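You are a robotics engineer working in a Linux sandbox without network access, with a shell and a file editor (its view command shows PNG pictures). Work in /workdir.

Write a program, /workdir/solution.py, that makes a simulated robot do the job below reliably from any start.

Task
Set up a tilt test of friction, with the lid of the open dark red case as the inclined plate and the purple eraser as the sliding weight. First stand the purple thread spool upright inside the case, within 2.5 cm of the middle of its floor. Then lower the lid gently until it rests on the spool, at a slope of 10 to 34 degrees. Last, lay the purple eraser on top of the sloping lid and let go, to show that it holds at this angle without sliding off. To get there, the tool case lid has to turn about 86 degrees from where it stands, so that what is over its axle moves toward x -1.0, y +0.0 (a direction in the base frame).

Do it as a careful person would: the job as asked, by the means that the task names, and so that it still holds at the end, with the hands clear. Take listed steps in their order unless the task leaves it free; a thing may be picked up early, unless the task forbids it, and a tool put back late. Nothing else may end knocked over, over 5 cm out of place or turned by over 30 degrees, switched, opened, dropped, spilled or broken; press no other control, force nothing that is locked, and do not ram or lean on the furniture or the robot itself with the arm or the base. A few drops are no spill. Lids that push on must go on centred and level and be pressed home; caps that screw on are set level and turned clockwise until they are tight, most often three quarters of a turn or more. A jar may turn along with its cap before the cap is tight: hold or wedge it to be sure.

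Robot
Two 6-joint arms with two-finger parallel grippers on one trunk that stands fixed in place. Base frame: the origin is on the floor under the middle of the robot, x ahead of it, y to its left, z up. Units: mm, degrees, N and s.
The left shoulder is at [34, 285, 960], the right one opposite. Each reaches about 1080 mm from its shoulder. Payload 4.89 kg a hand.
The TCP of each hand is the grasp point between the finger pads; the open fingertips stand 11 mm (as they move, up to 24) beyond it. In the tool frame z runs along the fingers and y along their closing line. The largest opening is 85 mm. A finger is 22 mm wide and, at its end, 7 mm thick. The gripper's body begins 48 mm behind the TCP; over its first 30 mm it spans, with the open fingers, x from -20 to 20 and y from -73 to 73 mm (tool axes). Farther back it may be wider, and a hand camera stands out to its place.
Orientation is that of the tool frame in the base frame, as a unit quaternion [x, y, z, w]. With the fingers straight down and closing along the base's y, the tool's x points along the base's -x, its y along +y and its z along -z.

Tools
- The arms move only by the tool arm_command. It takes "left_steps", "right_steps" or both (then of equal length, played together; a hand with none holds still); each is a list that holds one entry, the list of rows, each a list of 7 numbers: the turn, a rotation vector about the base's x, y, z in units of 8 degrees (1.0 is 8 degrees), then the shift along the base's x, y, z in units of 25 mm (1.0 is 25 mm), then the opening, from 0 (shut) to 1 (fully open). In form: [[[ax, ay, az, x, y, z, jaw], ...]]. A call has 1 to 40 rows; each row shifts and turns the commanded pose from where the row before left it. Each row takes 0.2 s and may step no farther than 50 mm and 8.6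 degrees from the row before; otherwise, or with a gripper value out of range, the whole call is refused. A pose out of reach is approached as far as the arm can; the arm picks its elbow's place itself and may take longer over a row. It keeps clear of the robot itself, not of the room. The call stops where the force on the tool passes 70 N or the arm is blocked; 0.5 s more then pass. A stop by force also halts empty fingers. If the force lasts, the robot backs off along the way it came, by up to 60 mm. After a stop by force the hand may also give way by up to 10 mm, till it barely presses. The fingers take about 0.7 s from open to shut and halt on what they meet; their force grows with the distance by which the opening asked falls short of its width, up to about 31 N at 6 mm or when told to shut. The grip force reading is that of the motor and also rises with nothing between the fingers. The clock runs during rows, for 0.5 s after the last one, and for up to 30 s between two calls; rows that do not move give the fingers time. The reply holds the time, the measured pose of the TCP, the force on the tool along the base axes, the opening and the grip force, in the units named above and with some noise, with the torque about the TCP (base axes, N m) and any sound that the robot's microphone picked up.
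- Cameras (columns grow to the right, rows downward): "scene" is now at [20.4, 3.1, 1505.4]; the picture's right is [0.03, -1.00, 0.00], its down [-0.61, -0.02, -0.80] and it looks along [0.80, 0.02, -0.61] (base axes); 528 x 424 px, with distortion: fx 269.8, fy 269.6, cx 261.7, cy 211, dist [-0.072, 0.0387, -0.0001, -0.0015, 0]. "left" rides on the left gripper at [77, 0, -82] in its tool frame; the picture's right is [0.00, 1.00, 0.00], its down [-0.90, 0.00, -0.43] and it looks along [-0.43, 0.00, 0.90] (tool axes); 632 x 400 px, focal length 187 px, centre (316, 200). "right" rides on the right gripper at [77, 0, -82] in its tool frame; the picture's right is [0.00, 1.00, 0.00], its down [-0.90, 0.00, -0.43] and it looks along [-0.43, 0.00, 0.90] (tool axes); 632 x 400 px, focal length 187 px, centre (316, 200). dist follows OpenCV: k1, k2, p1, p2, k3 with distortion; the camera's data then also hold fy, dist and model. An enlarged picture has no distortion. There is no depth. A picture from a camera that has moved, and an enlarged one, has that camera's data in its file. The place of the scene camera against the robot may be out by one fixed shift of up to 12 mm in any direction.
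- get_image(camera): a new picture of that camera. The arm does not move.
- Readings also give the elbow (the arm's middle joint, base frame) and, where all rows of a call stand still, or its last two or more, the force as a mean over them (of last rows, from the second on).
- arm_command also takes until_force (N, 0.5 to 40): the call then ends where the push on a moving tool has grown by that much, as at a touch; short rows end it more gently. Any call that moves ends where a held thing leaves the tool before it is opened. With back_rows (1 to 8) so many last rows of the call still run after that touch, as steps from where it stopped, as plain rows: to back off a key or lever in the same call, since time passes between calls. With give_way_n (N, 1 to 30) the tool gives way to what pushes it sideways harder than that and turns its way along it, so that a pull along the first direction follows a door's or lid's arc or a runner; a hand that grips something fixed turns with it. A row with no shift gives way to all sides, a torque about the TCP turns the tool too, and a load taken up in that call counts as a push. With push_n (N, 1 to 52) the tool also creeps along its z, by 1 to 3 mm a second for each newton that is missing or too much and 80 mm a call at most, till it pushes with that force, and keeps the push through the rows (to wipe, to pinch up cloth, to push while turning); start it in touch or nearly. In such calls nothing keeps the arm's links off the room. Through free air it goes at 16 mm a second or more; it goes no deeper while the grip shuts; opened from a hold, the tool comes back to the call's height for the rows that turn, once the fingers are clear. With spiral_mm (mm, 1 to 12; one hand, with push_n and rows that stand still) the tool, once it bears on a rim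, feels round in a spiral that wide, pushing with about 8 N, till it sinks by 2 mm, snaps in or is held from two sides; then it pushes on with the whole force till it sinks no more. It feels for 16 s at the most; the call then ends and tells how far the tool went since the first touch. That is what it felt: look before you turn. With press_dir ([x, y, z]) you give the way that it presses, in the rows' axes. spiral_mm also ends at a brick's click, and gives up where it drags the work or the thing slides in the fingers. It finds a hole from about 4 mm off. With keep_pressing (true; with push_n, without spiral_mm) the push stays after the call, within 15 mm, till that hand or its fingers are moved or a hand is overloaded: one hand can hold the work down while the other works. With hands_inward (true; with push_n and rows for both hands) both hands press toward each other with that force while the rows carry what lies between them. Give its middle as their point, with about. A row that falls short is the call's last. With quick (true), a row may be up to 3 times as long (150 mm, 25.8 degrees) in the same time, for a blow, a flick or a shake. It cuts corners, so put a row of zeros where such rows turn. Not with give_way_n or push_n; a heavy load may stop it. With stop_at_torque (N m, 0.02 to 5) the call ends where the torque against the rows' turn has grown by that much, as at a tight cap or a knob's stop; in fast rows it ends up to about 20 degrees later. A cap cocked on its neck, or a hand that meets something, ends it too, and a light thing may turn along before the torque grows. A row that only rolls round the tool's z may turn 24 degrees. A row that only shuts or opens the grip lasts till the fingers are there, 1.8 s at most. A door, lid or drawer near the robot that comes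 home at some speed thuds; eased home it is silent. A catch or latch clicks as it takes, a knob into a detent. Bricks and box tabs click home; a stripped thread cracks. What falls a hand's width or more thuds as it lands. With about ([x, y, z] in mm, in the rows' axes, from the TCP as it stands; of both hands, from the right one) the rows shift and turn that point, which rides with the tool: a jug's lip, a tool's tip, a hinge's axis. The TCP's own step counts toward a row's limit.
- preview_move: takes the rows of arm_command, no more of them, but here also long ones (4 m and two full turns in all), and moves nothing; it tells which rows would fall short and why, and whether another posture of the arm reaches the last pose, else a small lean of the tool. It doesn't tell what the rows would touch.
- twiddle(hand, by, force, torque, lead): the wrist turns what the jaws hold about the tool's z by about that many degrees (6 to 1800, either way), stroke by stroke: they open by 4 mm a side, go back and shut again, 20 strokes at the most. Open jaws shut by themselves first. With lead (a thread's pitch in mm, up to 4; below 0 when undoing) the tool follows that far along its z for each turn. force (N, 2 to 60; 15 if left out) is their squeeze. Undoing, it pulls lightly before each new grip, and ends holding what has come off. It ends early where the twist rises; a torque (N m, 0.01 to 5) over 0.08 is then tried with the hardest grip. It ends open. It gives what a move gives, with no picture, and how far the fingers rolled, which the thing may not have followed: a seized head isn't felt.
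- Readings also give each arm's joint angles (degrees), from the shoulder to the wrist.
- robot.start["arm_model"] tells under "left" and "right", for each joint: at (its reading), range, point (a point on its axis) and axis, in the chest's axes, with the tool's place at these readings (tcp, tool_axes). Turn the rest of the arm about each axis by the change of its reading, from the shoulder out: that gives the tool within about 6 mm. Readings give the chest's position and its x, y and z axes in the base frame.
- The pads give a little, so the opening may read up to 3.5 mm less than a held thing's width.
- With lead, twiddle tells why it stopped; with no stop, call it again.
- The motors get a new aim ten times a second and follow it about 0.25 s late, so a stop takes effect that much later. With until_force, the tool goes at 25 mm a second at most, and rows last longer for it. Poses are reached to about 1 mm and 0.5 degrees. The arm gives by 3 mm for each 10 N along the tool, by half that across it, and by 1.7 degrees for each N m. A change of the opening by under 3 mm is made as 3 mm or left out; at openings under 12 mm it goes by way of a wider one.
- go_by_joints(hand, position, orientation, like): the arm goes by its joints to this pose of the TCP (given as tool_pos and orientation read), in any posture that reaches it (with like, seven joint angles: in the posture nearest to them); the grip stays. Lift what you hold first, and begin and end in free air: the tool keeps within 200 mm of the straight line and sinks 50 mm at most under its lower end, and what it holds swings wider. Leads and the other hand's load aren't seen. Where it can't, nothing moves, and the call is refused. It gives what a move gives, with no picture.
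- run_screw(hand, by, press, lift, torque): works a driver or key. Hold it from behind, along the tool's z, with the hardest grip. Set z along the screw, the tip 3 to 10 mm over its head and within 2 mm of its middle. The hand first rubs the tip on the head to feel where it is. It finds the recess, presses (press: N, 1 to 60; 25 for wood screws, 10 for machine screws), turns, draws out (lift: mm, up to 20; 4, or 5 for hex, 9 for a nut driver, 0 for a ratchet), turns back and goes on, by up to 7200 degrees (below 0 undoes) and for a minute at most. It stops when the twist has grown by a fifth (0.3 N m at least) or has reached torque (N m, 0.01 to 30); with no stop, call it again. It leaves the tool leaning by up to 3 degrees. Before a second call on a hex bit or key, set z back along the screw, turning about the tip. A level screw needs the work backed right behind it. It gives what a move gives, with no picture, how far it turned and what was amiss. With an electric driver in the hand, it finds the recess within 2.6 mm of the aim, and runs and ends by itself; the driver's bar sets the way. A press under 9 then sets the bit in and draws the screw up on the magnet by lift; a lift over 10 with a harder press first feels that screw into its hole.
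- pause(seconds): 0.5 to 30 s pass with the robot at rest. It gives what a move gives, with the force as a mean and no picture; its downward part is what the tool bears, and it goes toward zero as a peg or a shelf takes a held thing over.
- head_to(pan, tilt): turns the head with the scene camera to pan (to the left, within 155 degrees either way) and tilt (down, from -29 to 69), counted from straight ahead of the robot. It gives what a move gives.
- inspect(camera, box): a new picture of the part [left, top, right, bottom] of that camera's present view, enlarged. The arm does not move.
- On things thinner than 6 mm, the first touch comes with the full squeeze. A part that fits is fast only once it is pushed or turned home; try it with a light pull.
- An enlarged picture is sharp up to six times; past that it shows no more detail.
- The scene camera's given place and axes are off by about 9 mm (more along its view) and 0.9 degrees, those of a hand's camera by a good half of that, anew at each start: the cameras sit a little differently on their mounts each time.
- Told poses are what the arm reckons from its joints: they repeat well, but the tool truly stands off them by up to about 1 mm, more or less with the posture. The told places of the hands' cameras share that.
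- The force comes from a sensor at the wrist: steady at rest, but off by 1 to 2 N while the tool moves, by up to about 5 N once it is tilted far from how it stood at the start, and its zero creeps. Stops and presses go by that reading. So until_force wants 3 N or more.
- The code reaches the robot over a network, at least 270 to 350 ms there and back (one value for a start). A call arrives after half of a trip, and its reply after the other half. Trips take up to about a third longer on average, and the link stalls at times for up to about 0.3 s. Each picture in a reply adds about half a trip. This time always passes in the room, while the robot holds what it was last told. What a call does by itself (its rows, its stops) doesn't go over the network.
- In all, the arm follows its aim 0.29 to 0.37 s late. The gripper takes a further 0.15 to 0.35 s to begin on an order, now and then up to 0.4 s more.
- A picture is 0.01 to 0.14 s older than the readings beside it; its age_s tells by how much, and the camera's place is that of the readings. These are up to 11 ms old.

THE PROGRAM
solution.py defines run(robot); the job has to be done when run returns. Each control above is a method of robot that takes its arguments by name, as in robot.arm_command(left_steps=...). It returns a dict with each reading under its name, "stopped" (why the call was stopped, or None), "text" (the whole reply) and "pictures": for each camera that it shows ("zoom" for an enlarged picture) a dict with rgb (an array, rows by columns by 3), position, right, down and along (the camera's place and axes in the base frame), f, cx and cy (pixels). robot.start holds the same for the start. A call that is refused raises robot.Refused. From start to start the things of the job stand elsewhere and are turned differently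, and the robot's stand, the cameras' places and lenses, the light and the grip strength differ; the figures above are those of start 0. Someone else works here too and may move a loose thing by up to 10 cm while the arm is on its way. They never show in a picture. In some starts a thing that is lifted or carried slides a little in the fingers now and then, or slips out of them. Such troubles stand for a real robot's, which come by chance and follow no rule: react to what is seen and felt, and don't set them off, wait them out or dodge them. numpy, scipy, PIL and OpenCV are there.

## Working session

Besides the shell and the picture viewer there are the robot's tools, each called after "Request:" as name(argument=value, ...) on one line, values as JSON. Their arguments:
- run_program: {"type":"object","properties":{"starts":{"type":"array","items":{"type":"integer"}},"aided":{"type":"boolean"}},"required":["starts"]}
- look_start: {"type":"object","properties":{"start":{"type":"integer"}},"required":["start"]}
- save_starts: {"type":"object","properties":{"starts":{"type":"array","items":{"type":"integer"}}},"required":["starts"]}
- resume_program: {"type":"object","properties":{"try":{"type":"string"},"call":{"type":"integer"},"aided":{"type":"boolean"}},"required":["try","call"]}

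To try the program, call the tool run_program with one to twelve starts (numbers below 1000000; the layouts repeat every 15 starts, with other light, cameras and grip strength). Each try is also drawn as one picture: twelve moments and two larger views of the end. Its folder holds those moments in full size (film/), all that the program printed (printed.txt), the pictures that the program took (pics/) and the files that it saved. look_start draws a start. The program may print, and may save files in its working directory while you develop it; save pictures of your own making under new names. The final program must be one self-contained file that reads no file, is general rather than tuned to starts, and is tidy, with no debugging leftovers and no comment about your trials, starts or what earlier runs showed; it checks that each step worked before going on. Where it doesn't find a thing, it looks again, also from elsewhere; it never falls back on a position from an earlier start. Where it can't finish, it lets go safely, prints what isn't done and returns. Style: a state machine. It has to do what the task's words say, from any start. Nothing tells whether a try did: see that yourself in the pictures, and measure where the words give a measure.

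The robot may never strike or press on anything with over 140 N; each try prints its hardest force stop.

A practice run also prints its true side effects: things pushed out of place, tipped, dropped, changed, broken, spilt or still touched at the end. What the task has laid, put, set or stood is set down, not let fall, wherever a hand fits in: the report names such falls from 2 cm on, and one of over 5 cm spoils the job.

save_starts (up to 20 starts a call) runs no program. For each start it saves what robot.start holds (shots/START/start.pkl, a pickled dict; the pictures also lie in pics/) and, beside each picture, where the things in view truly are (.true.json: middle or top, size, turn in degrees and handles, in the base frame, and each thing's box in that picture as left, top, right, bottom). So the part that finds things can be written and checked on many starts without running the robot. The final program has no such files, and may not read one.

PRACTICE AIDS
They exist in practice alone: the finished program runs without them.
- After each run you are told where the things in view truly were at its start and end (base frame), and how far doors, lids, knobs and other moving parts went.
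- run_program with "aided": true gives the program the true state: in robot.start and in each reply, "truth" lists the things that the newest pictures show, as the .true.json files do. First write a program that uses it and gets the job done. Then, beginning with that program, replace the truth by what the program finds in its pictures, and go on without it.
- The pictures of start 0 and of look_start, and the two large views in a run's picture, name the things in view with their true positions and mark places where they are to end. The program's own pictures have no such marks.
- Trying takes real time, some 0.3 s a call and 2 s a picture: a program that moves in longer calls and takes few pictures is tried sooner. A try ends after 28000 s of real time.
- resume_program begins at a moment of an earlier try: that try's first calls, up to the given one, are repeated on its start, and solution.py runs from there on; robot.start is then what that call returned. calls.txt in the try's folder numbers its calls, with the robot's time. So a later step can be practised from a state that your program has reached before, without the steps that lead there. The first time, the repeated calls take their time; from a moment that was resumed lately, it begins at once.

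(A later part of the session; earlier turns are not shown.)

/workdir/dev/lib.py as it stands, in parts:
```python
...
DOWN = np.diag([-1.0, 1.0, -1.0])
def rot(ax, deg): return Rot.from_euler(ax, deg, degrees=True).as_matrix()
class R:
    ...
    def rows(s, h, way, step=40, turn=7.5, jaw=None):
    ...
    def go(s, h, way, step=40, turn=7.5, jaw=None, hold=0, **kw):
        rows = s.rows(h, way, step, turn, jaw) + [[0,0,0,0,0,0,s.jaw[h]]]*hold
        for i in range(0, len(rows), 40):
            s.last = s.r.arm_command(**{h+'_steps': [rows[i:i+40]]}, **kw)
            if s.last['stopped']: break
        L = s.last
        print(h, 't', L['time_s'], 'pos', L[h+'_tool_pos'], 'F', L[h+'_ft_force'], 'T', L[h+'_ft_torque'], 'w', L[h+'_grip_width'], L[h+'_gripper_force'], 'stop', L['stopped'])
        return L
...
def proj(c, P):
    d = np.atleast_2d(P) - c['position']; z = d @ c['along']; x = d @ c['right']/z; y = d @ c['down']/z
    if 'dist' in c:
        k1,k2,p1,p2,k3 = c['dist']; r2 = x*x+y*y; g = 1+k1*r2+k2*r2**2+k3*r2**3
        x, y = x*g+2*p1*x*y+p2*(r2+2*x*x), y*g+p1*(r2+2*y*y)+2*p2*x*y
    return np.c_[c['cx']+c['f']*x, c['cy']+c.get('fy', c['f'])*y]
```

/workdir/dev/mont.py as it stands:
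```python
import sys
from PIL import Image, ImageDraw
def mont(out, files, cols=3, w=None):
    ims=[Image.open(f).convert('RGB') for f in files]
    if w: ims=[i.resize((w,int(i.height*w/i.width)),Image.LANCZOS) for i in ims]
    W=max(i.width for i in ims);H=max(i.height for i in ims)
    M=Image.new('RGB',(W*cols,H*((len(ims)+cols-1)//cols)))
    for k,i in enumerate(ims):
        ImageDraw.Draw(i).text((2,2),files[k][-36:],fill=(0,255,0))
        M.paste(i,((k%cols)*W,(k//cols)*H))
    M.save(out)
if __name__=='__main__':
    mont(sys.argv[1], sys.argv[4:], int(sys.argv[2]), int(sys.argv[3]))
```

```bash
cd /workdir; head -12 runs/003_start0/printed.txt | cut -c1-250; python3 dev/mont.py /tmp/a.png 3 0 $(ls runs/003_start0/pics/*.png | grep -v 000_)
```

```text
right t 2.7 pos [650.1, -306.7, 850.3] F [0.6, 0.4, -0.1] T [-0.05, 0.1, 0.01] w 85.2 0.0 stop None
right t 4.9 pos [649.8, -307.6, 792.9] F [-0.5, -0.5, 0.1] T [0.06, -0.07, 0.01] w 59.3 0.1 stop None
right t 6.8 pos [649.6, -307.6, 792.8] F [-0.2, -0.3, 0.0] T [0.03, -0.03, 0.01] w 27.1 30.3 stop None
right t 8.9 pos [650.3, -306.9, 833.3] F [-0.1, -0.1, -1.1] T [0.02, 0.0, 0.0] w 27.1 30.6 stop None
right t 13.0 pos [821.1, -50.9, 833.1] F [0.1, -0.3, -0.3] T [0.04, 0.02, 0.0] w 27.1 30.5 stop None
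right t 15.4 pos [822.2, -50.7, 806.1] F [0.1, -0.3, 0.2] T [0.02, 0.03, 0.01] w 27.1 31.1 stop None
right t 18.4 pos [822.6, -50.7, 795.7] F [0.6, -0.1, 0.6] T [0.03, 0.06, 0.02] w 27.1 30.4 stop stopped in row 11 (right hand): the force on the tool changed by as much as was asked; the commanded pose now lies on the row's line, as far along as the 
time_s: 18.4
left_tool_pos: [526.2, 193.2, 1177.8]
left_orientation: [0.0, 1.0, 0.0, 0.0]
left_ft_force: [0.2, 0.1, -0.5]
left_ft_torque: [-0.02, 0.03, 0.0]
```

View /tmp/a.png

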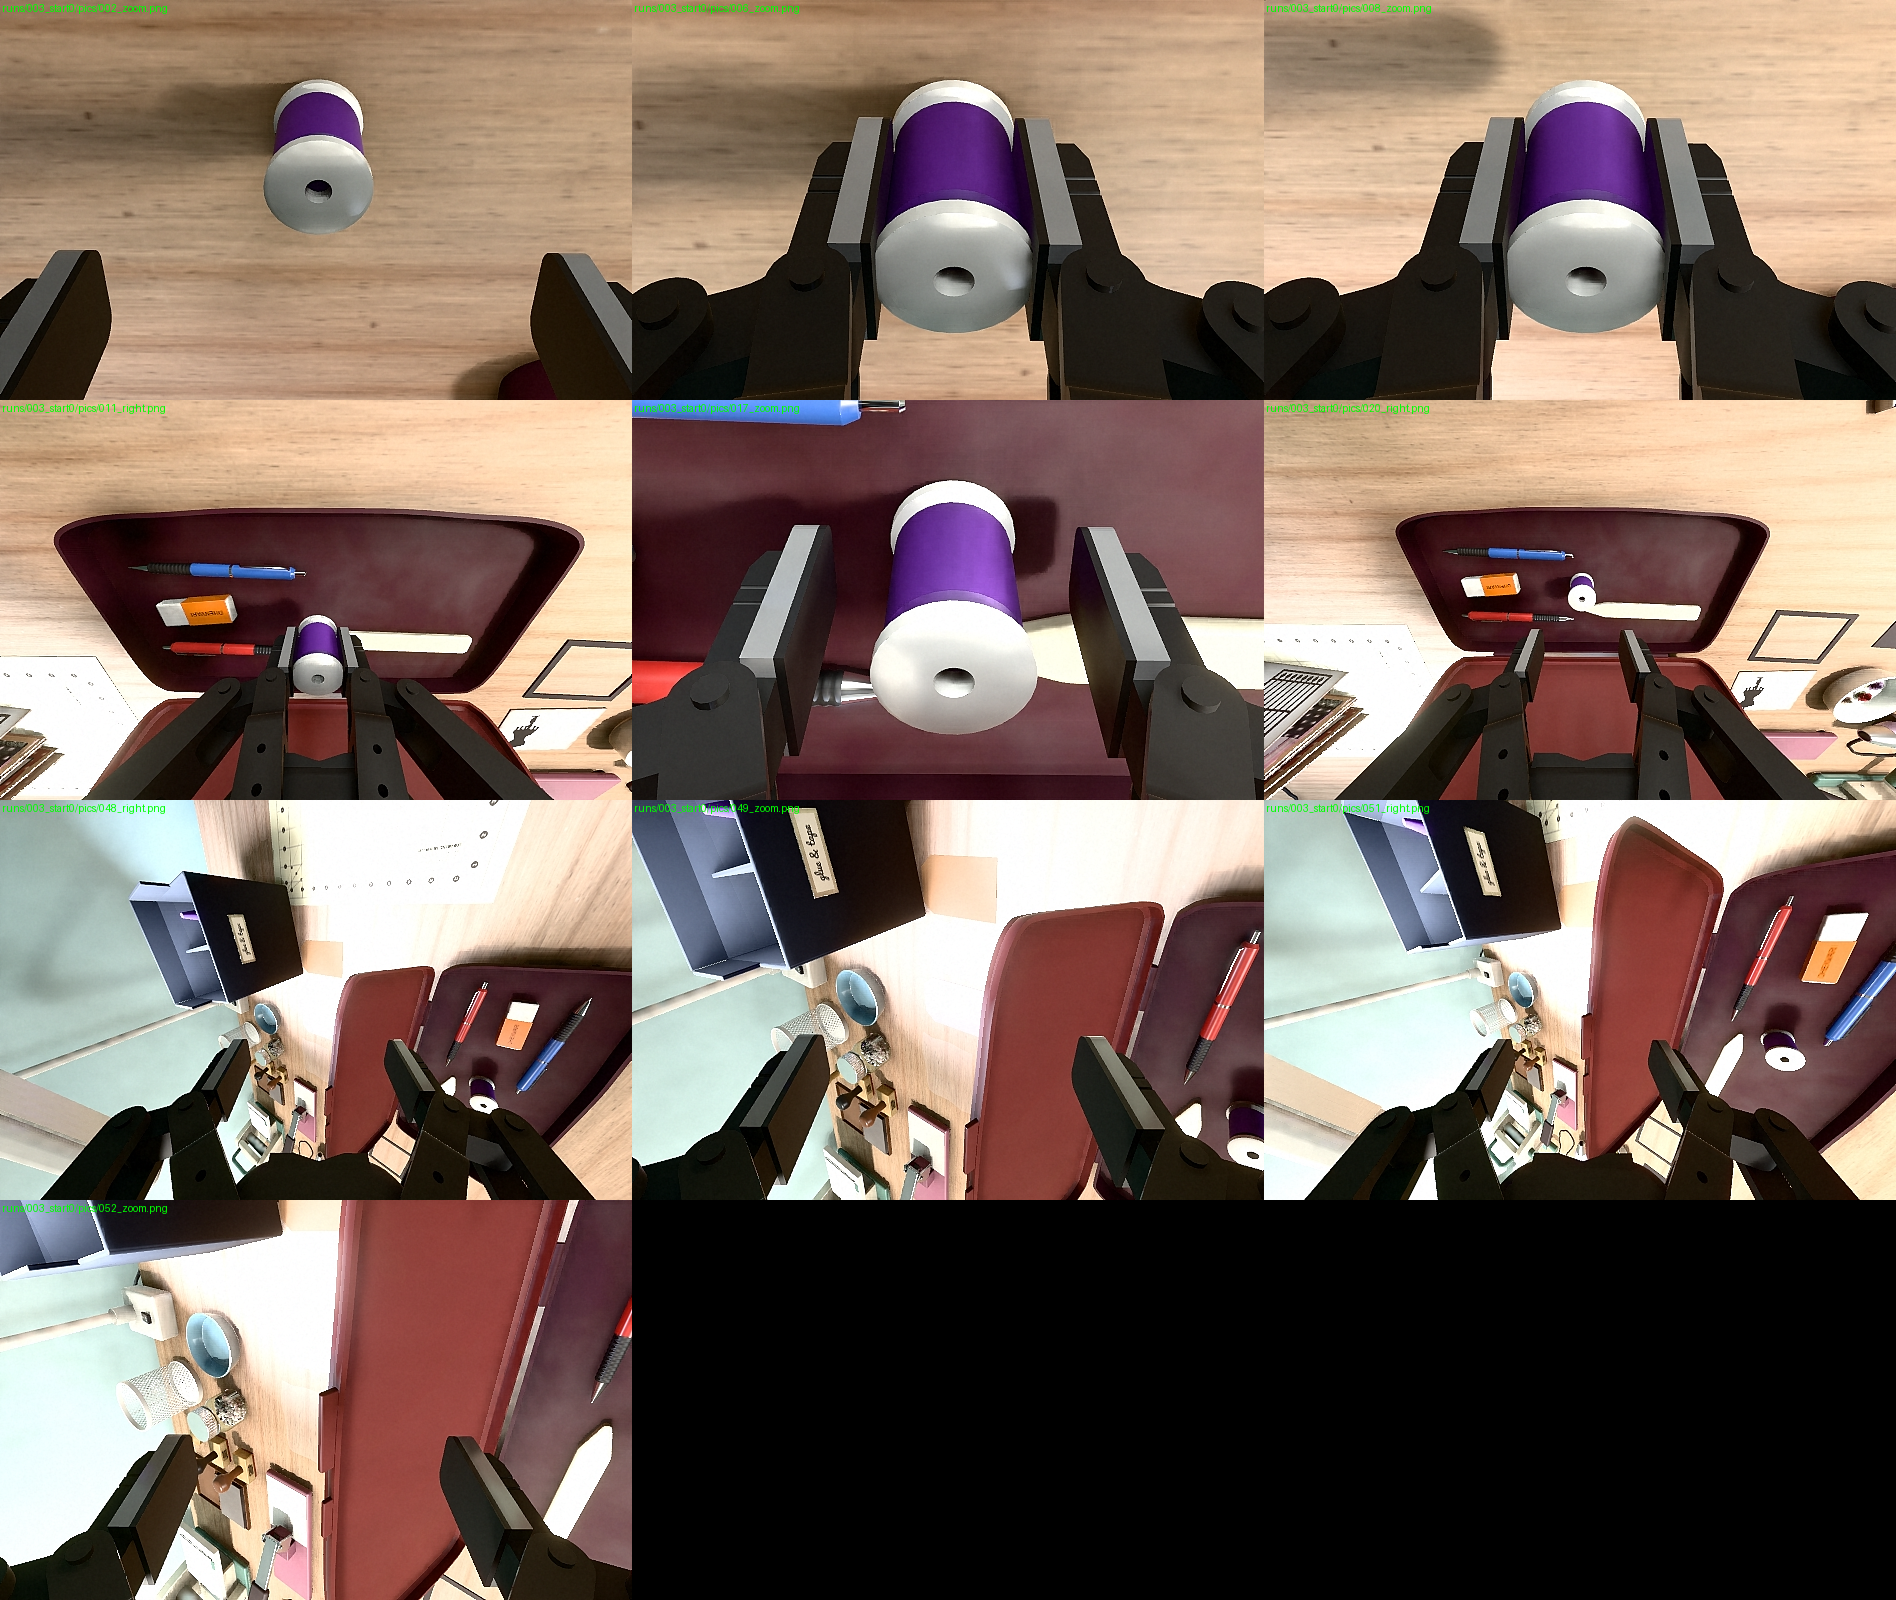

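```bash
cd /workdir; cat > dev/e3.py <<'EOF'
def run(robot):
    r = R(robot)
    pv = np.array([916.,-51,782])
    def lid():
        L = robot.get_image(camera='right')
        for t in L['truth']:
            if t['name'] in ('tool case lid','tool case','thread spool'): print('    ', t['name'], t.get('now'), t.get('centre'), t.get('pivot'), t.get('tilt'))
    def pose(a, tilt, rr=165, n=-3):
        d = np.array([-np.cos(np.radians(a)),0,np.sin(np.radians(a))]); nn = np.array([d[2],0,-d[0]])
        return pv+[0,-92,0]+rr*d+n*nn, rot('y',-tilt) @ rot('z', 90) @ DOWN
    p, M = pose(108, 25)
    r.go('right', [(p-45*M[:,2], M)], jaw=0.65)
    r.go('right', [(p, M)], step=5, until_force=4); lid()
    r.go('right', [], hold=3)
    for a in (102,96,90,84,78,70,62,54):
        r.go('right', [pose(a,25+(108-a)*0.2)], step=5, hold=3); lid()
EOF
cat dev/lib.py dev/e3.py > solution.py
```

```text
(no output)
```

Request:
resume_program(try="003_start0", call=44, aided=true)

```text
start 0: the program ran to its end; ended at 71 s after 20 calls; force stops 0; side effects: case eraser tipped; bone folder tipped; thread spool tipped; tool case was pushed out of place; picture: runs/004_start0/film.png
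truly, at the start (base frame, mm): thread spool middle [650.0, -307.0, 781.0], turned -127.0 degrees; tool case top [828.0, -51.0, 763.0], turned -90.0 degrees; tool case lid middle [954.0, -51.0, 864.0], turned to 108.0 degrees (shut 0.0, open 108.0); eraser middle [642.0, 216.0, 766.0], turned 123.0 degrees
truly, at the end (base frame, mm): thread spool middle [934.0, 17.0, 777.0], turned 27.0 degrees; tool case top [893.0, -52.0, 763.0], turned -95.0 degrees; tool case lid middle [892.0, -52.0, 796.0], turned to 2.4 degrees (shut 0.0, open 108.0); eraser middle [642.0, 216.0, 766.0], turned 123.0 degrees; pen middle [868.0, -137.0, 768.0], turned -107.0 degrees; eraser middle [933.0, -144.0, 774.0], turned -63.0 degrees; tool case middle [895.0, -52.0, 773.0], turned -95.0 degrees; pen middle [959.0, -134.0, 768.0], turned 88.0 degrees; bone folder middle [966.0, 18.0, 766.0], turned -97.0 degrees; card tag middle [1108.0, -120.0, 761.0], turned -92.0 degrees; card tag middle [1112.0, -195.0, 761.0], turned -87.0 degrees; card tag middle [1113.0, -44.0, 761.0], turned -86.0 degrees; large tulle bow middle [994.0, -475.0, 956.0], its own corners [[985.0, -533.0, 947.0], [993.0, -463.0, 978.0], [990.0, -446.0, 924.0], [1000.0, -422.0, 932.0]], 33% lying open; tulle piece middle [1122.0, 72.0, 763.0], its own corners [[1076.0, 126.0, 760.0], [1084.0, 19.0, 760.0], [1166.0, 19.0, 760.0], [1158.0, 126.0, 760.0]], 100% lying open; album cover middle [979.0, -520.0, 860.0], turned to 24.8 degrees (shut 0.0, open 255.0); glue bottle middle [1217.0, -273.0, 855.0], turned -77.0 degrees
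truly, parts that move: tool case lid turns from 0 (shut) to 108 (open) degrees: 108 at the start, 2.4 to 108 on the way, 2.4 at the end; album cover turns from 0 (shut) to 255 (open) degrees: 24.8 at the start, 24.8 to 24.8 on the way, 24.8 at the end; striped album page turns from 0 (shut) to 255 (open) degrees: 9.2 at the start, 9.2 to 9.2 on the way, 9.2 at the end; dotted album page turns from 0 (shut) to 255 (open) degrees: 2.8 at the start, 2.8 to 2.8 on the way, 2.8 at the end; desk lamp head turns from 0 (shut) to 50 (open) degrees: 0 at the start, 0 to 0 on the way, 0 at the end
t 49.0 pos [947.6, -142.7, 944.1] F [-0.5, 0.2, -0.8] T [-0.06, -0.11, -0.01] w 55.2 0.1 stop None
     thread spool None [823.0, -51.0, 784.0] None 0
     tool case None None None None
     tool case lid 108.0 [954.0, -51.0, 864.0] [916.0, -51.0, 782.0] None
     tool case None [830.0, -50.0, 773.0] None 0
right t 51.8 pos [930.1, -143.1, 948.1] F [1.2, -0.1, 2.2] T [-0.02, -0.15, -0.05] w 55.9 1.9 stop None
     thread spool None [823.0, -51.0, 784.0] None 0
     tool case None None None None
     tool case lid 103.4 [947.0, -51.0, 867.0] [916.0, -51.0, 782.0] None
     tool case None [830.0, -50.0, 773.0] None 0
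right t 54.7 pos [912.8, -143.1, 950.5] F [1.4, -1.0, 7.1] T [0.06, -0.37, -0.07] w 56.9 4.4 stop None
     thread spool None [823.0, -51.0, 784.0] None 0
     tool case None None None None
     tool case lid 97.6 [938.0, -51.0, 869.0] [916.0, -51.0, 782.0] None
     tool case None [830.0, -50.0, 773.0] None 0
right t 57.6 pos [896.1, -143.1, 949.8] F [0.8, 0.0, 13.0] T [0.14, -0.57, -0.02] w 57.1 6.6 stop None
     thread spool None [823.0, -51.0, 784.0] None 0
     tool case None None None None
     tool case lid 90.9 [928.0, -51.0, 871.0] [916.0, -51.0, 782.0] None
     tool case None [830.0, -50.0, 773.0] None 0
right t 60.5 pos [879.0, -142.9, 948.6] F [-0.4, -1.1, 22.9] T [0.2, -0.89, -0.06] w 58.8 10.7 stop None
     thread spool None [823.0, -51.0, 784.0] None 0
     tool case None None None None
     tool case lid 85.1 [919.0, -51.0, 872.0] [916.0, -51.0, 782.0] None
     tool case None [830.0, -50.0, 773.0] None 0
right t 63.8 pos [855.5, -143.2, 944.5] F [-5.7, -0.5, 35.7] T [0.35, -1.43, 0.03] w 60.5 15.5 stop None
     thread spool None [823.0, -51.0, 785.0] None 0
     tool case None None None None
     tool case lid 76.9 [907.0, -51.0, 872.0] [916.0, -51.0, 782.0] None
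     tool case None [830.0, -50.0, 773.0] None 0
right t 67.1 pos [836.5, -143.9, 903.1] F [-0.8, 0.6, -1.0] T [-0.1, -0.17, -0.06] w 55.2 0.1 stop None
     thread spool None [934.0, 17.0, 777.0] None 90
     tool case None None None None
     tool case lid 2.4 [892.0, -52.0, 796.0] [981.0, -59.0, 782.0] None
     tool case None [895.0, -52.0, 773.0] None 0
right t 70.2 pos [816.9, -142.3, 912.9] F [-0.7, 0.1, -0.8] T [-0.06, -0.17, -0.03] w 55.2 0.2 stop None
     thread spool None [934.0, 17.0, 777.0] None 90
     tool case None None None None
     tool case lid 2.4 [892.0, -52.0, 796.0] [981.0, -59.0, 782.0] None
     tool case None [895.0, -52.0, 773.0] None 0
```

```bash
cd /workdir; grep -E "^right|lid" runs/004_start0/printed.txt | head -8| cut -c1-250; ls runs/004_start0/pics/*.png; python3 dev/mont.py /tmp/a.png 3 0 $(ls runs/004_start0/pics/*right.png | tail -9 | sed -n '1p;2p;4p;6p;7p;8p')
```

```text
right t 41.5 pos [944.4, -143.0, 981.5] F [-0.3, 0.2, -0.7] T [-0.05, -0.07, -0.01] w 55.2 0.1 stop None
right t 44.5 pos [965.0, -143.1, 938.9] F [-0.4, 0.6, -0.2] T [-0.11, -0.07, -0.03] w 55.2 0.0 stop None
     tool case lid 108.0 [954.0, -51.0, 864.0] [916.0, -51.0, 782.0] None
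right t 46.5 pos [965.0, -143.1, 938.9] F [-0.2, 0.4, -0.2] T [-0.1, -0.04, -0.03] w 55.2 0.1 stop None
right t 49.0 pos [947.6, -142.7, 944.1] F [-0.5, 0.2, -0.8] T [-0.06, -0.11, -0.01] w 55.2 0.1 stop None
     tool case lid 108.0 [954.0, -51.0, 864.0] [916.0, -51.0, 782.0] None
right t 51.8 pos [930.1, -143.1, 948.1] F [1.2, -0.1, 2.2] T [-0.02, -0.15, -0.05] w 55.9 1.9 stop None
     tool case lid 103.4 [947.0, -51.0, 867.0] [916.0, -51.0, 782.0] None
runs/004_start0/pics/055_right.png
runs/004_start0/pics/058_right.png
runs/004_start0/pics/061_right.png
runs/004_start0/pics/063_right.png
runs/004_start0/pics/066_right.png
runs/004_start0/pics/068_right.png
runs/004_start0/pics/071_right.png
runs/004_start0/pics/073_right.png
runs/004_start0/pics/076_right.png
```

View /tmp/a.png

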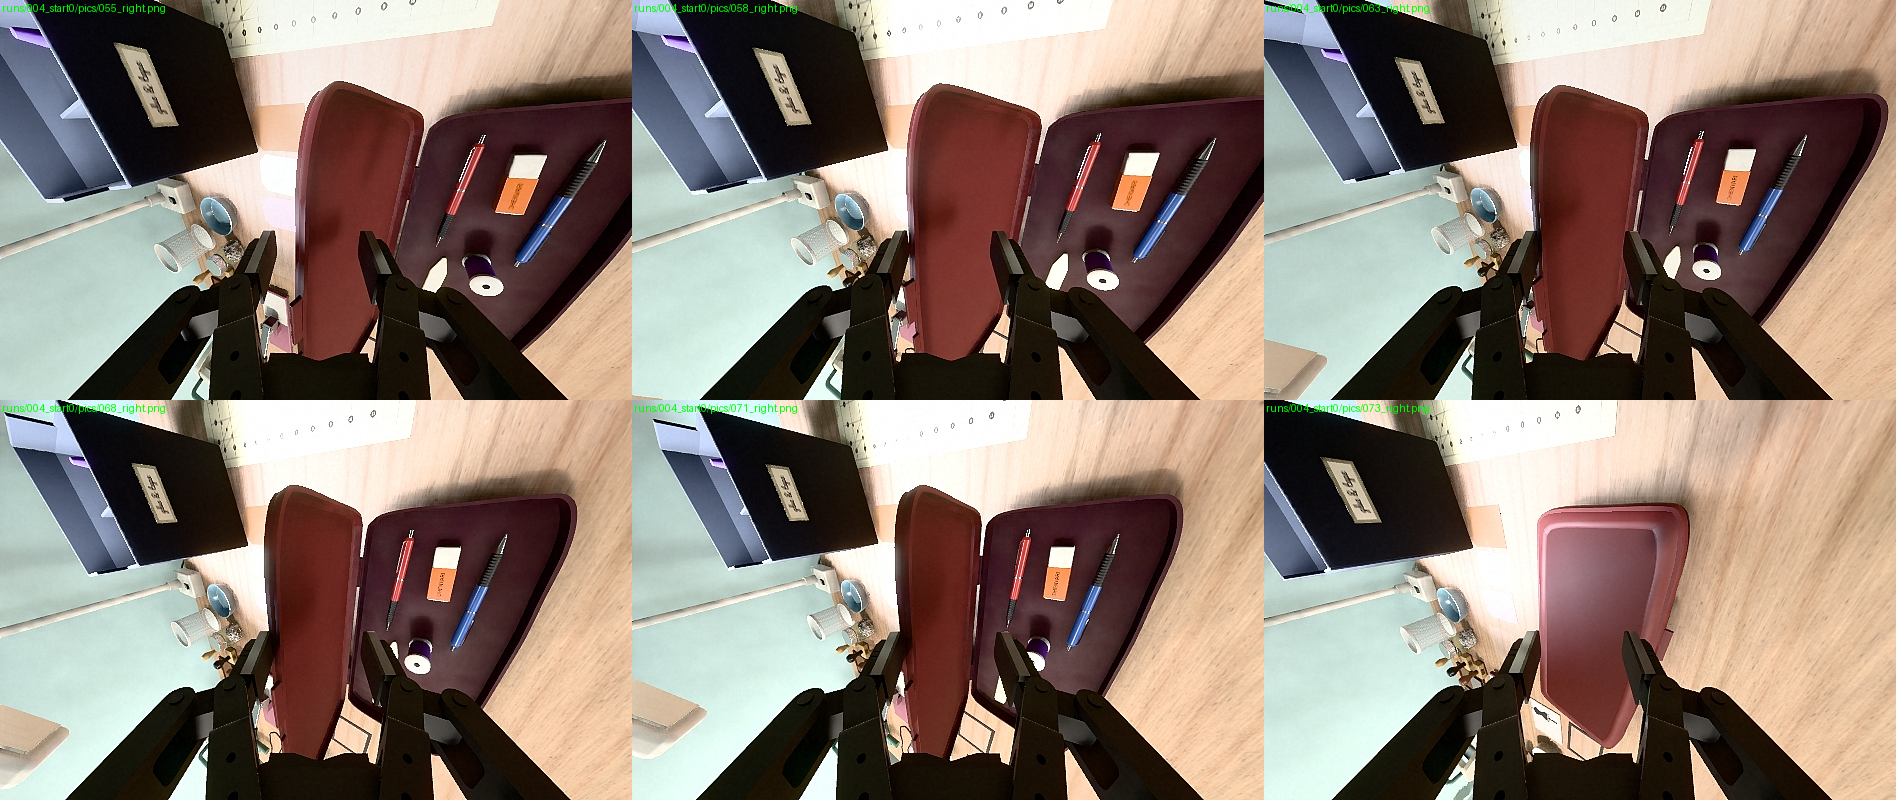

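```bash
cd /workdir; cat > dev/e3.py <<'EOF'
def run(robot):
    r = R(robot)
    pv = np.array([916.,-51,782])
    def lid():
        L = robot.get_image(camera='right')
        print('    ', [(t.get('now'), t.get('centre'), t.get('tilt')) for t in L['truth'] if t['name'] in ('tool case lid','tool case','thread spool') and 'centre' in t])
    def pose(a, tilt, s, w):
        d = np.array([-np.cos(np.radians(a)),0,np.sin(np.radians(a))]); nn = np.array([d[2],0,-d[0]])
        t = np.radians(tilt); u = np.array([np.cos(t),0,np.sin(t)]); M = rot('y',-tilt) @ rot('z', 90) @ DOWN
        return pv+[0,-92,0]+169.5*d+9*nn - w/2*u - s*M[:,2], M
    W=48
    def P(a): return pose(a, np.interp(a,[10,68,112],[60,22,22]), np.interp(a,[10,68,112],[6,6,-3]), W)
    p, M = P(111)
    r.go('right', [(p-45*M[:,2], M)], jaw=W/85)
    r.go('right', [(p, M)], step=5, until_force=4); lid()
    r.go('right', [], hold=3)
    a0=111
    for a in (100,90,80,70,60,50,40,30,22,16,12,8,4,0):
        L=r.go('right', [P(b) for b in np.linspace(a0,a,8)[1:]], step=5, hold=3, until_force=4); lid(); a0=a
        if L['stopped']: break
    robot.inspect(camera='right', box=[166,110,466,330])
EOF
cat dev/lib.py dev/e3.py > solution.py
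```

```text
(no output)
```

Request:
resume_program(try="003_start0", call=44, aided=true)

```text
start 0: the program ran to its end; ended at 85 s after 27 calls; force stops 0; side effects: tool case lid is still touched; picture: runs/005_start0/film.png
truly, at the start (base frame, mm): thread spool middle [650.0, -307.0, 781.0], turned -127.0 degrees; tool case top [828.0, -51.0, 763.0], turned -90.0 degrees; tool case lid middle [954.0, -51.0, 864.0], turned to 108.0 degrees (shut 0.0, open 108.0); eraser middle [642.0, 216.0, 766.0], turned 123.0 degrees
truly, at the end (base frame, mm): thread spool middle [822.0, -51.0, 784.0], turned -132.0 degrees; tool case top [828.0, -51.0, 763.0], turned -90.0 degrees; tool case lid middle [829.0, -51.0, 807.0], turned to 9.7 degrees (shut 0.0, open 108.0); eraser middle [642.0, 216.0, 766.0], turned 123.0 degrees; pen middle [785.0, -132.0, 768.0], turned -92.0 degrees; eraser middle [823.0, -157.0, 769.0], turned -85.0 degrees; pen middle [868.0, -132.0, 768.0], turned 88.0 degrees; tool case middle [830.0, -50.0, 773.0], turned -90.0 degrees; bone folder middle [858.0, 26.0, 766.0], turned -92.0 degrees; card tag middle [1108.0, -120.0, 761.0], turned -92.0 degrees; card tag middle [1112.0, -195.0, 761.0], turned -87.0 degrees; card tag middle [1113.0, -44.0, 761.0], turned -86.0 degrees; window frame middle [904.0, 255.0, 761.0], turned -93.0 degrees; large tulle bow middle [994.0, -475.0, 956.0], its own corners [[985.0, -533.0, 947.0], [993.0, -463.0, 978.0], [990.0, -446.0, 924.0], [1000.0, -422.0, 932.0]], 33% lying open; tulle piece middle [1122.0, 72.0, 763.0], its own corners [[1076.0, 126.0, 760.0], [1084.0, 19.0, 760.0], [1166.0, 19.0, 760.0], [1158.0, 126.0, 760.0]], 100% lying open
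truly, parts that move: tool case lid turns from 0 (shut) to 108 (open) degrees: 108 at the start, 9.7 to 108 on the way, 9.7 at the end; desk lamp head turns from 0 (shut) to 50 (open) degrees: 0 at the start, 0 to 0 on the way, 0 at the end; album cover turns from 0 (shut) to 255 (open) degrees: 24.8 at the start, 24.8 to 24.8 on the way, 24.8 at the end; striped album page turns from 0 (shut) to 255 (open) degrees: 9.2 at the start, 9.2 to 9.2 on the way, 9.2 at the end
-143.6, 938.5] F [-0.4, -0.1, -0.1] T [-0.01, -0.08, 0.0] w 48.5 0.1 stop None
     [(None, [823.0, -51.0, 784.0], 0), (99.0, [941.0, -51.0, 869.0], None), (None, [830.0, -50.0, 773.0], 0)]
right t 53.1 pos [903.2, -142.8, 943.6] F [-0.2, 0.0, -0.8] T [-0.03, -0.08, -0.02] w 48.5 0.0 stop None
     [(None, [823.0, -51.0, 784.0], 0), (89.0, [925.0, -51.0, 872.0], None), (None, [830.0, -50.0, 773.0], 0)]
right t 56.8 pos [871.5, -143.5, 944.5] F [-0.1, 0.3, -0.6] T [-0.06, -0.05, -0.02] w 48.5 0.0 stop None
     [(None, [823.0, -51.0, 784.0], 0), (78.5, [909.0, -51.0, 872.0], None), (None, [830.0, -50.0, 773.0], 0)]
right t 60.3 pos [842.0, -142.2, 940.9] F [-0.7, 0.6, -0.4] T [-0.13, -0.06, -0.05] w 48.5 0.0 stop None
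     [(None, [823.0, -51.0, 784.0], 0), (56.7, [875.0, -51.0, 863.0], None), (None, [830.0, -50.0, 773.0], 0)]
right t 63.7 pos [814.7, -143.1, 927.7] F [-1.1, -0.2, -0.2] T [-0.04, -0.06, 0.01] w 48.5 0.2 stop None
     [(None, [823.0, -51.0, 784.0], 0), (46.6, [862.0, -51.0, 854.0], None), (None, [830.0, -50.0, 773.0], 0)]
right t 67.2 pos [790.8, -143.3, 909.6] F [-1.1, 0.8, -1.3] T [-0.1, -0.15, -0.05] w 48.5 0.6 stop None
     [(None, [823.0, -51.0, 784.0], 0), (36.7, [850.0, -51.0, 844.0], None), (None, [830.0, -50.0, 773.0], 0)]
right t 70.7 pos [769.9, -143.5, 886.9] F [-1.6, -0.1, -1.3] T [-0.03, -0.16, 0.01] w 48.5 0.4 stop None
     [(None, [823.0, -51.0, 784.0], 0), (26.5, [840.0, -51.0, 832.0], None), (None, [830.0, -50.0, 773.0], 0)]
right t 74.2 pos [752.9, -142.7, 860.8] F [-0.9, 0.5, -1.3] T [-0.1, -0.12, -0.07] w 48.5 0.2 stop None
     [(None, [823.0, -51.0, 784.0], 0), (16.2, [833.0, -51.0, 817.0], None), (None, [830.0, -50.0, 773.0], 0)]
right t 77.7 pos [742.9, -143.3, 838.3] F [-1.5, 0.5, -1.0] T [-0.1, -0.23, -0.09] w 48.5 0.0 stop None
     [(None, [823.0, -51.0, 784.0], 0), (9.8, [829.0, -51.0, 808.0], None), (None, [830.0, -50.0, 773.0], 0)]
right t 81.2 pos [736.6, -142.4, 821.1] F [-1.1, 0.8, -1.1] T [-0.12, -0.21, -0.12] w 48.5 0.1 stop None
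     [(None, [823.0, -51.0, 784.0], 0), (9.8, [829.0, -51.0, 808.0], None), (None, [830.0, -50.0, 773.0], 0)]
right t 84.3 pos [735.2, -143.3, 810.6] F [-0.2, 0.1, 1.5] T [-0.08, -0.13, -0.09] w 48.7 1.2 stop stopped in row 9 (right hand): the force on the tool changed by as much as was asked; the commanded pose now lies on the row's line, as far along as the tool got
     [(None, [823.0, -51.0, 784.0], 0), (9.7, [829.0, -51.0, 807.0], None), (None, [830.0, -50.0, 773.0], 0)]
```

```bash
cd /workdir; cat runs/005_start0/printed.txt | cut -c1-350
```

```text
right t 41.6 pos [947.2, -143.4, 967.3] F [-0.5, 0.0, -0.7] T [-0.03, -0.09, -0.02] w 48.5 0.1 stop None
right t 44.6 pos [963.9, -143.0, 925.4] F [-0.4, 0.3, -0.3] T [-0.07, -0.07, -0.02] w 48.5 0.0 stop None
     [(None, [823.0, -51.0, 784.0], 0), (108.0, [954.0, -51.0, 864.0], None), (None, [830.0, -50.0, 773.0], 0)]
right t 46.7 pos [963.9, -143.0, 925.2] F [-0.2, -0.2, -0.7] T [0.0, -0.06, 0.0] w 48.5 0.0 stop None
right t 49.6 pos [931.8, -143.6, 938.5] F [-0.4, -0.1, -0.1] T [-0.01, -0.08, 0.0] w 48.5 0.1 stop None
     [(None, [823.0, -51.0, 784.0], 0), (99.0, [941.0, -51.0, 869.0], None), (None, [830.0, -50.0, 773.0], 0)]
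right t 53.1 pos [903.2, -142.8, 943.6] F [-0.2, 0.0, -0.8] T [-0.03, -0.08, -0.02] w 48.5 0.0 stop None
     [(None, [823.0, -51.0, 784.0], 0), (89.0, [925.0, -51.0, 872.0], None), (None, [830.0, -50.0, 773.0], 0)]
right t 56.8 pos [871.5, -143.5, 944.5] F [-0.1, 0.3, -0.6] T [-0.06, -0.05, -0.02] w 48.5 0.0 stop None
     [(None, [823.0, -51.0, 784.0], 0), (78.5, [909.0, -51.0, 872.0], None), (None, [830.0, -50.0, 773.0], 0)]
right t 60.3 pos [842.0, -142.2, 940.9] F [-0.7, 0.6, -0.4] T [-0.13, -0.06, -0.05] w 48.5 0.0 stop None
     [(None, [823.0, -51.0, 784.0], 0), (56.7, [875.0, -51.0, 863.0], None), (None, [830.0, -50.0, 773.0], 0)]
right t 63.7 pos [814.7, -143.1, 927.7] F [-1.1, -0.2, -0.2] T [-0.04, -0.06, 0.01] w 48.5 0.2 stop None
     [(None, [823.0, -51.0, 784.0], 0), (46.6, [862.0, -51.0, 854.0], None), (None, [830.0, -50.0, 773.0], 0)]
right t 67.2 pos [790.8, -143.3, 909.6] F [-1.1, 0.8, -1.3] T [-0.1, -0.15, -0.05] w 48.5 0.6 stop None
     [(None, [823.0, -51.0, 784.0], 0), (36.7, [850.0, -51.0, 844.0], None), (None, [830.0, -50.0, 773.0], 0)]
right t 70.7 pos [769.9, -143.5, 886.9] F [-1.6, -0.1, -1.3] T [-0.03, -0.16, 0.01] w 48.5 0.4 stop None
     [(None, [823.0, -51.0, 784.0], 0), (26.5, [840.0, -51.0, 832.0], None), (None, [830.0, -50.0, 773.0], 0)]
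right t 74.2 pos [752.9, -142.7, 860.8] F [-0.9, 0.5, -1.3] T [-0.1, -0.12, -0.07] w 48.5 0.2 stop None
     [(None, [823.0, -51.0, 784.0], 0), (16.2, [833.0, -51.0, 817.0], None), (None, [830.0, -50.0, 773.0], 0)]
right t 77.7 pos [742.9, -143.3, 838.3] F [-1.5, 0.5, -1.0] T [-0.1, -0.23, -0.09] w 48.5 0.0 stop None
     [(None, [823.0, -51.0, 784.0], 0), (9.8, [829.0, -51.0, 808.0], None), (None, [830.0, -50.0, 773.0], 0)]
right t 81.2 pos [736.6, -142.4, 821.1] F [-1.1, 0.8, -1.1] T [-0.12, -0.21, -0.12] w 48.5 0.1 stop None
     [(None, [823.0, -51.0, 784.0], 0), (9.8, [829.0, -51.0, 808.0], None), (None, [830.0, -50.0, 773.0], 0)]
right t 84.3 pos [735.2, -143.3, 810.6] F [-0.2, 0.1, 1.5] T [-0.08, -0.13, -0.09] w 48.7 1.2 stop stopped in row 9 (right hand): the force on the tool changed by as much as was asked; the commanded pose now lies on the row's line, as far along as the tool got
     [(None, [823.0, -51.0, 784.0], 0), (9.7, [829.0, -51.0, 807.0], None), (None, [830.0, -50.0, 773.0], 0)]
```

```bash
cd /workdir; cat > dev/e4.py <<'EOF'
def tip(w): return 11+np.sqrt(57.15**2-(w/2-4.9)**2)-43.05
def run(robot):
    r = R(robot); T = {}; log = []
    def upd(L):
        for t in L['truth']:
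            n = t['name']
            if n == 'tool case' and 'top' not in t: continue
            if n == 'eraser' and abs(t['size'][0]-62)+abs(t['size'][1]-22) > 0.5: continue
            if n in ('tool case','eraser','thread spool','tool case lid'): T[n] = t
    upd(robot.start)
    def pic(tag, cam, box=None):
        L = robot.get_image(camera=cam) if box is None else robot.inspect(camera=cam, box=[int(b) for b in box])
        upd(L); p = dict(list(L['pictures'].values())[0])
        log.append(dict(tag=tag, cam=cam, pic=p, truth=dict(T), read={k: v for k, v in r.last.items() if k not in ('pictures','truth','text')}))
    def go(*a, **k):
        L = r.go(*a, **k)
        for l in L['text'].split('\n'):
            if 'sound' in l or 'heard' in l: print('   SOUND', l)
        return L
    def st(n): print('   ', n, T[n].get('centre'), T[n].get('yaw'), T[n].get('tilt'), T[n].get('now'), T[n].get('pivot'))
    try:
        sc = robot.start['pictures']['scene']
        c = np.array(T['tool case']['top']); c[2] = 760
        def tile(tag, y):
            u, v = proj(sc, c+[-60,y,20])[0]; w = sc['f']*0.3
            pic(tag, 'scene', [u-w, v-w*.8, u+w, v+w*.8])
        for y in (-330, 0, 330): tile('tile', y)
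        for h, s in (('left',1),('right',-1)):
            go(h, [(c+[-216,s*330,130], DOWN)]); pic('calib', h, [206,190,426,330]); pic('calibfull', h)
        h = 'right'
        go(h, [(c+[-60,0,160], DOWN)]); pic('case', h)
        for k in range(3):
            sp = np.array(T['thread spool']['centre']); sp[2] = 760
            go(h, [(sp+[0,0,160], DOWN)]); pic('spool_far', h, [166,70,466,260])
            go(h, [(sp+[0,0,80], DOWN)], jaw=.65); pic('spool_near', h, [216,150,416,276]); st('thread spool')
            if np.linalg.norm(sp[:2]-T['thread spool']['centre'][:2]) < 2: break
            print('MOVED')
        go(h, [(sp+[0,0,33], DOWN)], step=5, until_force=4); pic('spool_at', h, [216,190,416,316]); st('thread spool')
        go(h, [], jaw=0, hold=1)
        go(h, [(sp+[0,0,70], DOWN)], step=15); pic('spool_held', h, [216,190,416,316]); st('thread spool')
        g = c+[10,-14,0]
        go(h, [(g+[0,0,70], DOWN)], step=20); pic('spool_held', h, [216,190,416,316]); pic('case_held', h); st('thread spool')
        if r.last[h+'_grip_width'] < 15: print('LOST'); return
        go(h, [(g+[0,0,46], DOWN)], step=5, until_force=3)
        go(h, [(g+[0,0,28], DOWN)], step=1.5, until_force=3)
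        go(h, [], jaw=0.55, hold=1)
        go(h, [(g+[0,0,90], DOWN)], step=15); pic('spool_set', h, [216,150,416,276]); pic('case', h); st('thread spool')
        pv = np.array(T['tool case lid']['pivot'])
        def P(a):
            tilt = np.interp(a,[18,68,112],[64,22,22]); w = np.interp(a,[18,68,82,112],[28,24,24,46]); ov = np.interp(a,[18,68,112],[21,16,26])
            d = np.array([-np.cos(np.radians(a)),0,np.sin(np.radians(a))]); nn = np.array([d[2],0,-d[0]])
            t = np.radians(tilt); u = np.array([np.cos(t),0,np.sin(t)]); M = rot('y',-tilt) @ rot('z', 90) @ DOWN
            return pv+[0,-92,0]+169.5*d+9*nn - w/2*u - (tip(w)-ov)*M[:,2], M, w
        def arc(a0, a1, n):
            A = np.linspace(a0,a1,n+1)[1:]; rows = r.rows(h, [P(a)[:2] for a in A])
            for row, a in zip(rows, A): row[6] = float(P(a)[2]/85)
            r.jaw[h] = rows[-1][6]
            r.last = L = robot.arm_command(right_steps=[rows], until_force=4)
            print('arc', a1, L['time_s'], L['right_tool_pos'], P(a1)[0].round(1), L['right_ft_force'], L['right_grip_width'], L['right_gripper_force'], L['right_joint angles'], L['stopped'], [k for k in L if 'sound' in k or 'heard' in k])
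        p, M, w = P(112)
        go(h, [(g+[-30,-40,240], rot('z',45)@DOWN), (p-45*M[:,2]+[-20,0,20], M), (p-45*M[:,2], M)], jaw=w/85); pic('lid_pre', h)
        go(h, [(p, M)], step=5, until_force=4)
        for a0, a1, n in ((112,82,20),(82,55,18),(55,24,20),(24,5,30)):
            arc(a0, a1, n); pic('lid', h); st('tool case lid')
        p, M = r.pose(h); p = p+[1,0,4]
        go(h, [(p, M), (p-45*M[:,2], M)], step=8); pic('lid_after', h); st('tool case lid'); st('thread spool')
        go(h, [(c+[-170,-40,80], rot('y',-50)@rot('z',90)@DOWN)], jaw=1); pic('lid_front', h)
        go(h, [(c+[-190,-150,200], rot('y',-20)@rot('z',60)@DOWN), ([520,-330,1120], DOWN)])
        h = 'left'
        go(h, [(c+[-60,0,200], DOWN)]); pic('case_shut', h)
        for k in range(3):
            er = np.array(T['eraser']['centre']); er[2] = 760; yaw = (T['eraser']['yaw']+90) % 180-90; M = rot('z', yaw)@DOWN
            go(h, [(er+[0,0,160], DOWN)]); pic('eraser_far', h, [166,70,466,260])
            go(h, [(er+[0,0,130], M), (er+[0,0,60], M)], jaw=.48); pic('eraser_near', h, [216,140,416,266]); st('eraser')
            if np.linalg.norm(er[:2]-T['eraser']['centre'][:2]) < 2: break
            print('MOVED'); go(h, [(er+[0,0,130], M)])
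        go(h, [(er+[0,0,27], M)], step=5, until_force=4); pic('eraser_at', h, [216,170,416,296]); st('eraser')
        go(h, [], jaw=0, hold=1)
        go(h, [(er+[0,0,120], M)], step=15); pic('eraser_held', h, [216,170,416,296]); st('eraser')
        a = T['tool case lid']['now']; d = np.array([-np.cos(np.radians(a)),0,np.sin(np.radians(a))]); nn = np.array([d[2],0,-d[0]])
        N = rot('y', a)@DOWN; q = pv+90*d+(27+16)*nn
        go(h, [([q[0]+6,q[1],880], N)], step=20); pic('eraser_held', h, [216,170,416,296]); pic('case_shut_held', h); st('eraser')
        if r.last[h+'_grip_width'] < 8: print('LOST'); return
        go(h, [(q+12*nn, N)], step=5, until_force=3)
        go(h, [(q-10*nn, N)], step=1.5, until_force=3)
        p = r.pose(h)[0]; print('plateau', (p-pv)@nn-27)
        go(h, [], jaw=0.5, hold=1)
        go(h, [(p+70*nn, N)], step=15); pic('eraser_set', h, [216,130,416,256]); pic('case_shut', h); st('eraser'); st('tool case lid')
        go(h, [([520,330,1120], DOWN)], jaw=1); tile('end', 0); st('eraser')
    finally:
        pickle.dump(log, open('log.pkl','wb'))
EOF
cat dev/lib.py dev/e4.py > solution.py
```

```text
(no output)
```

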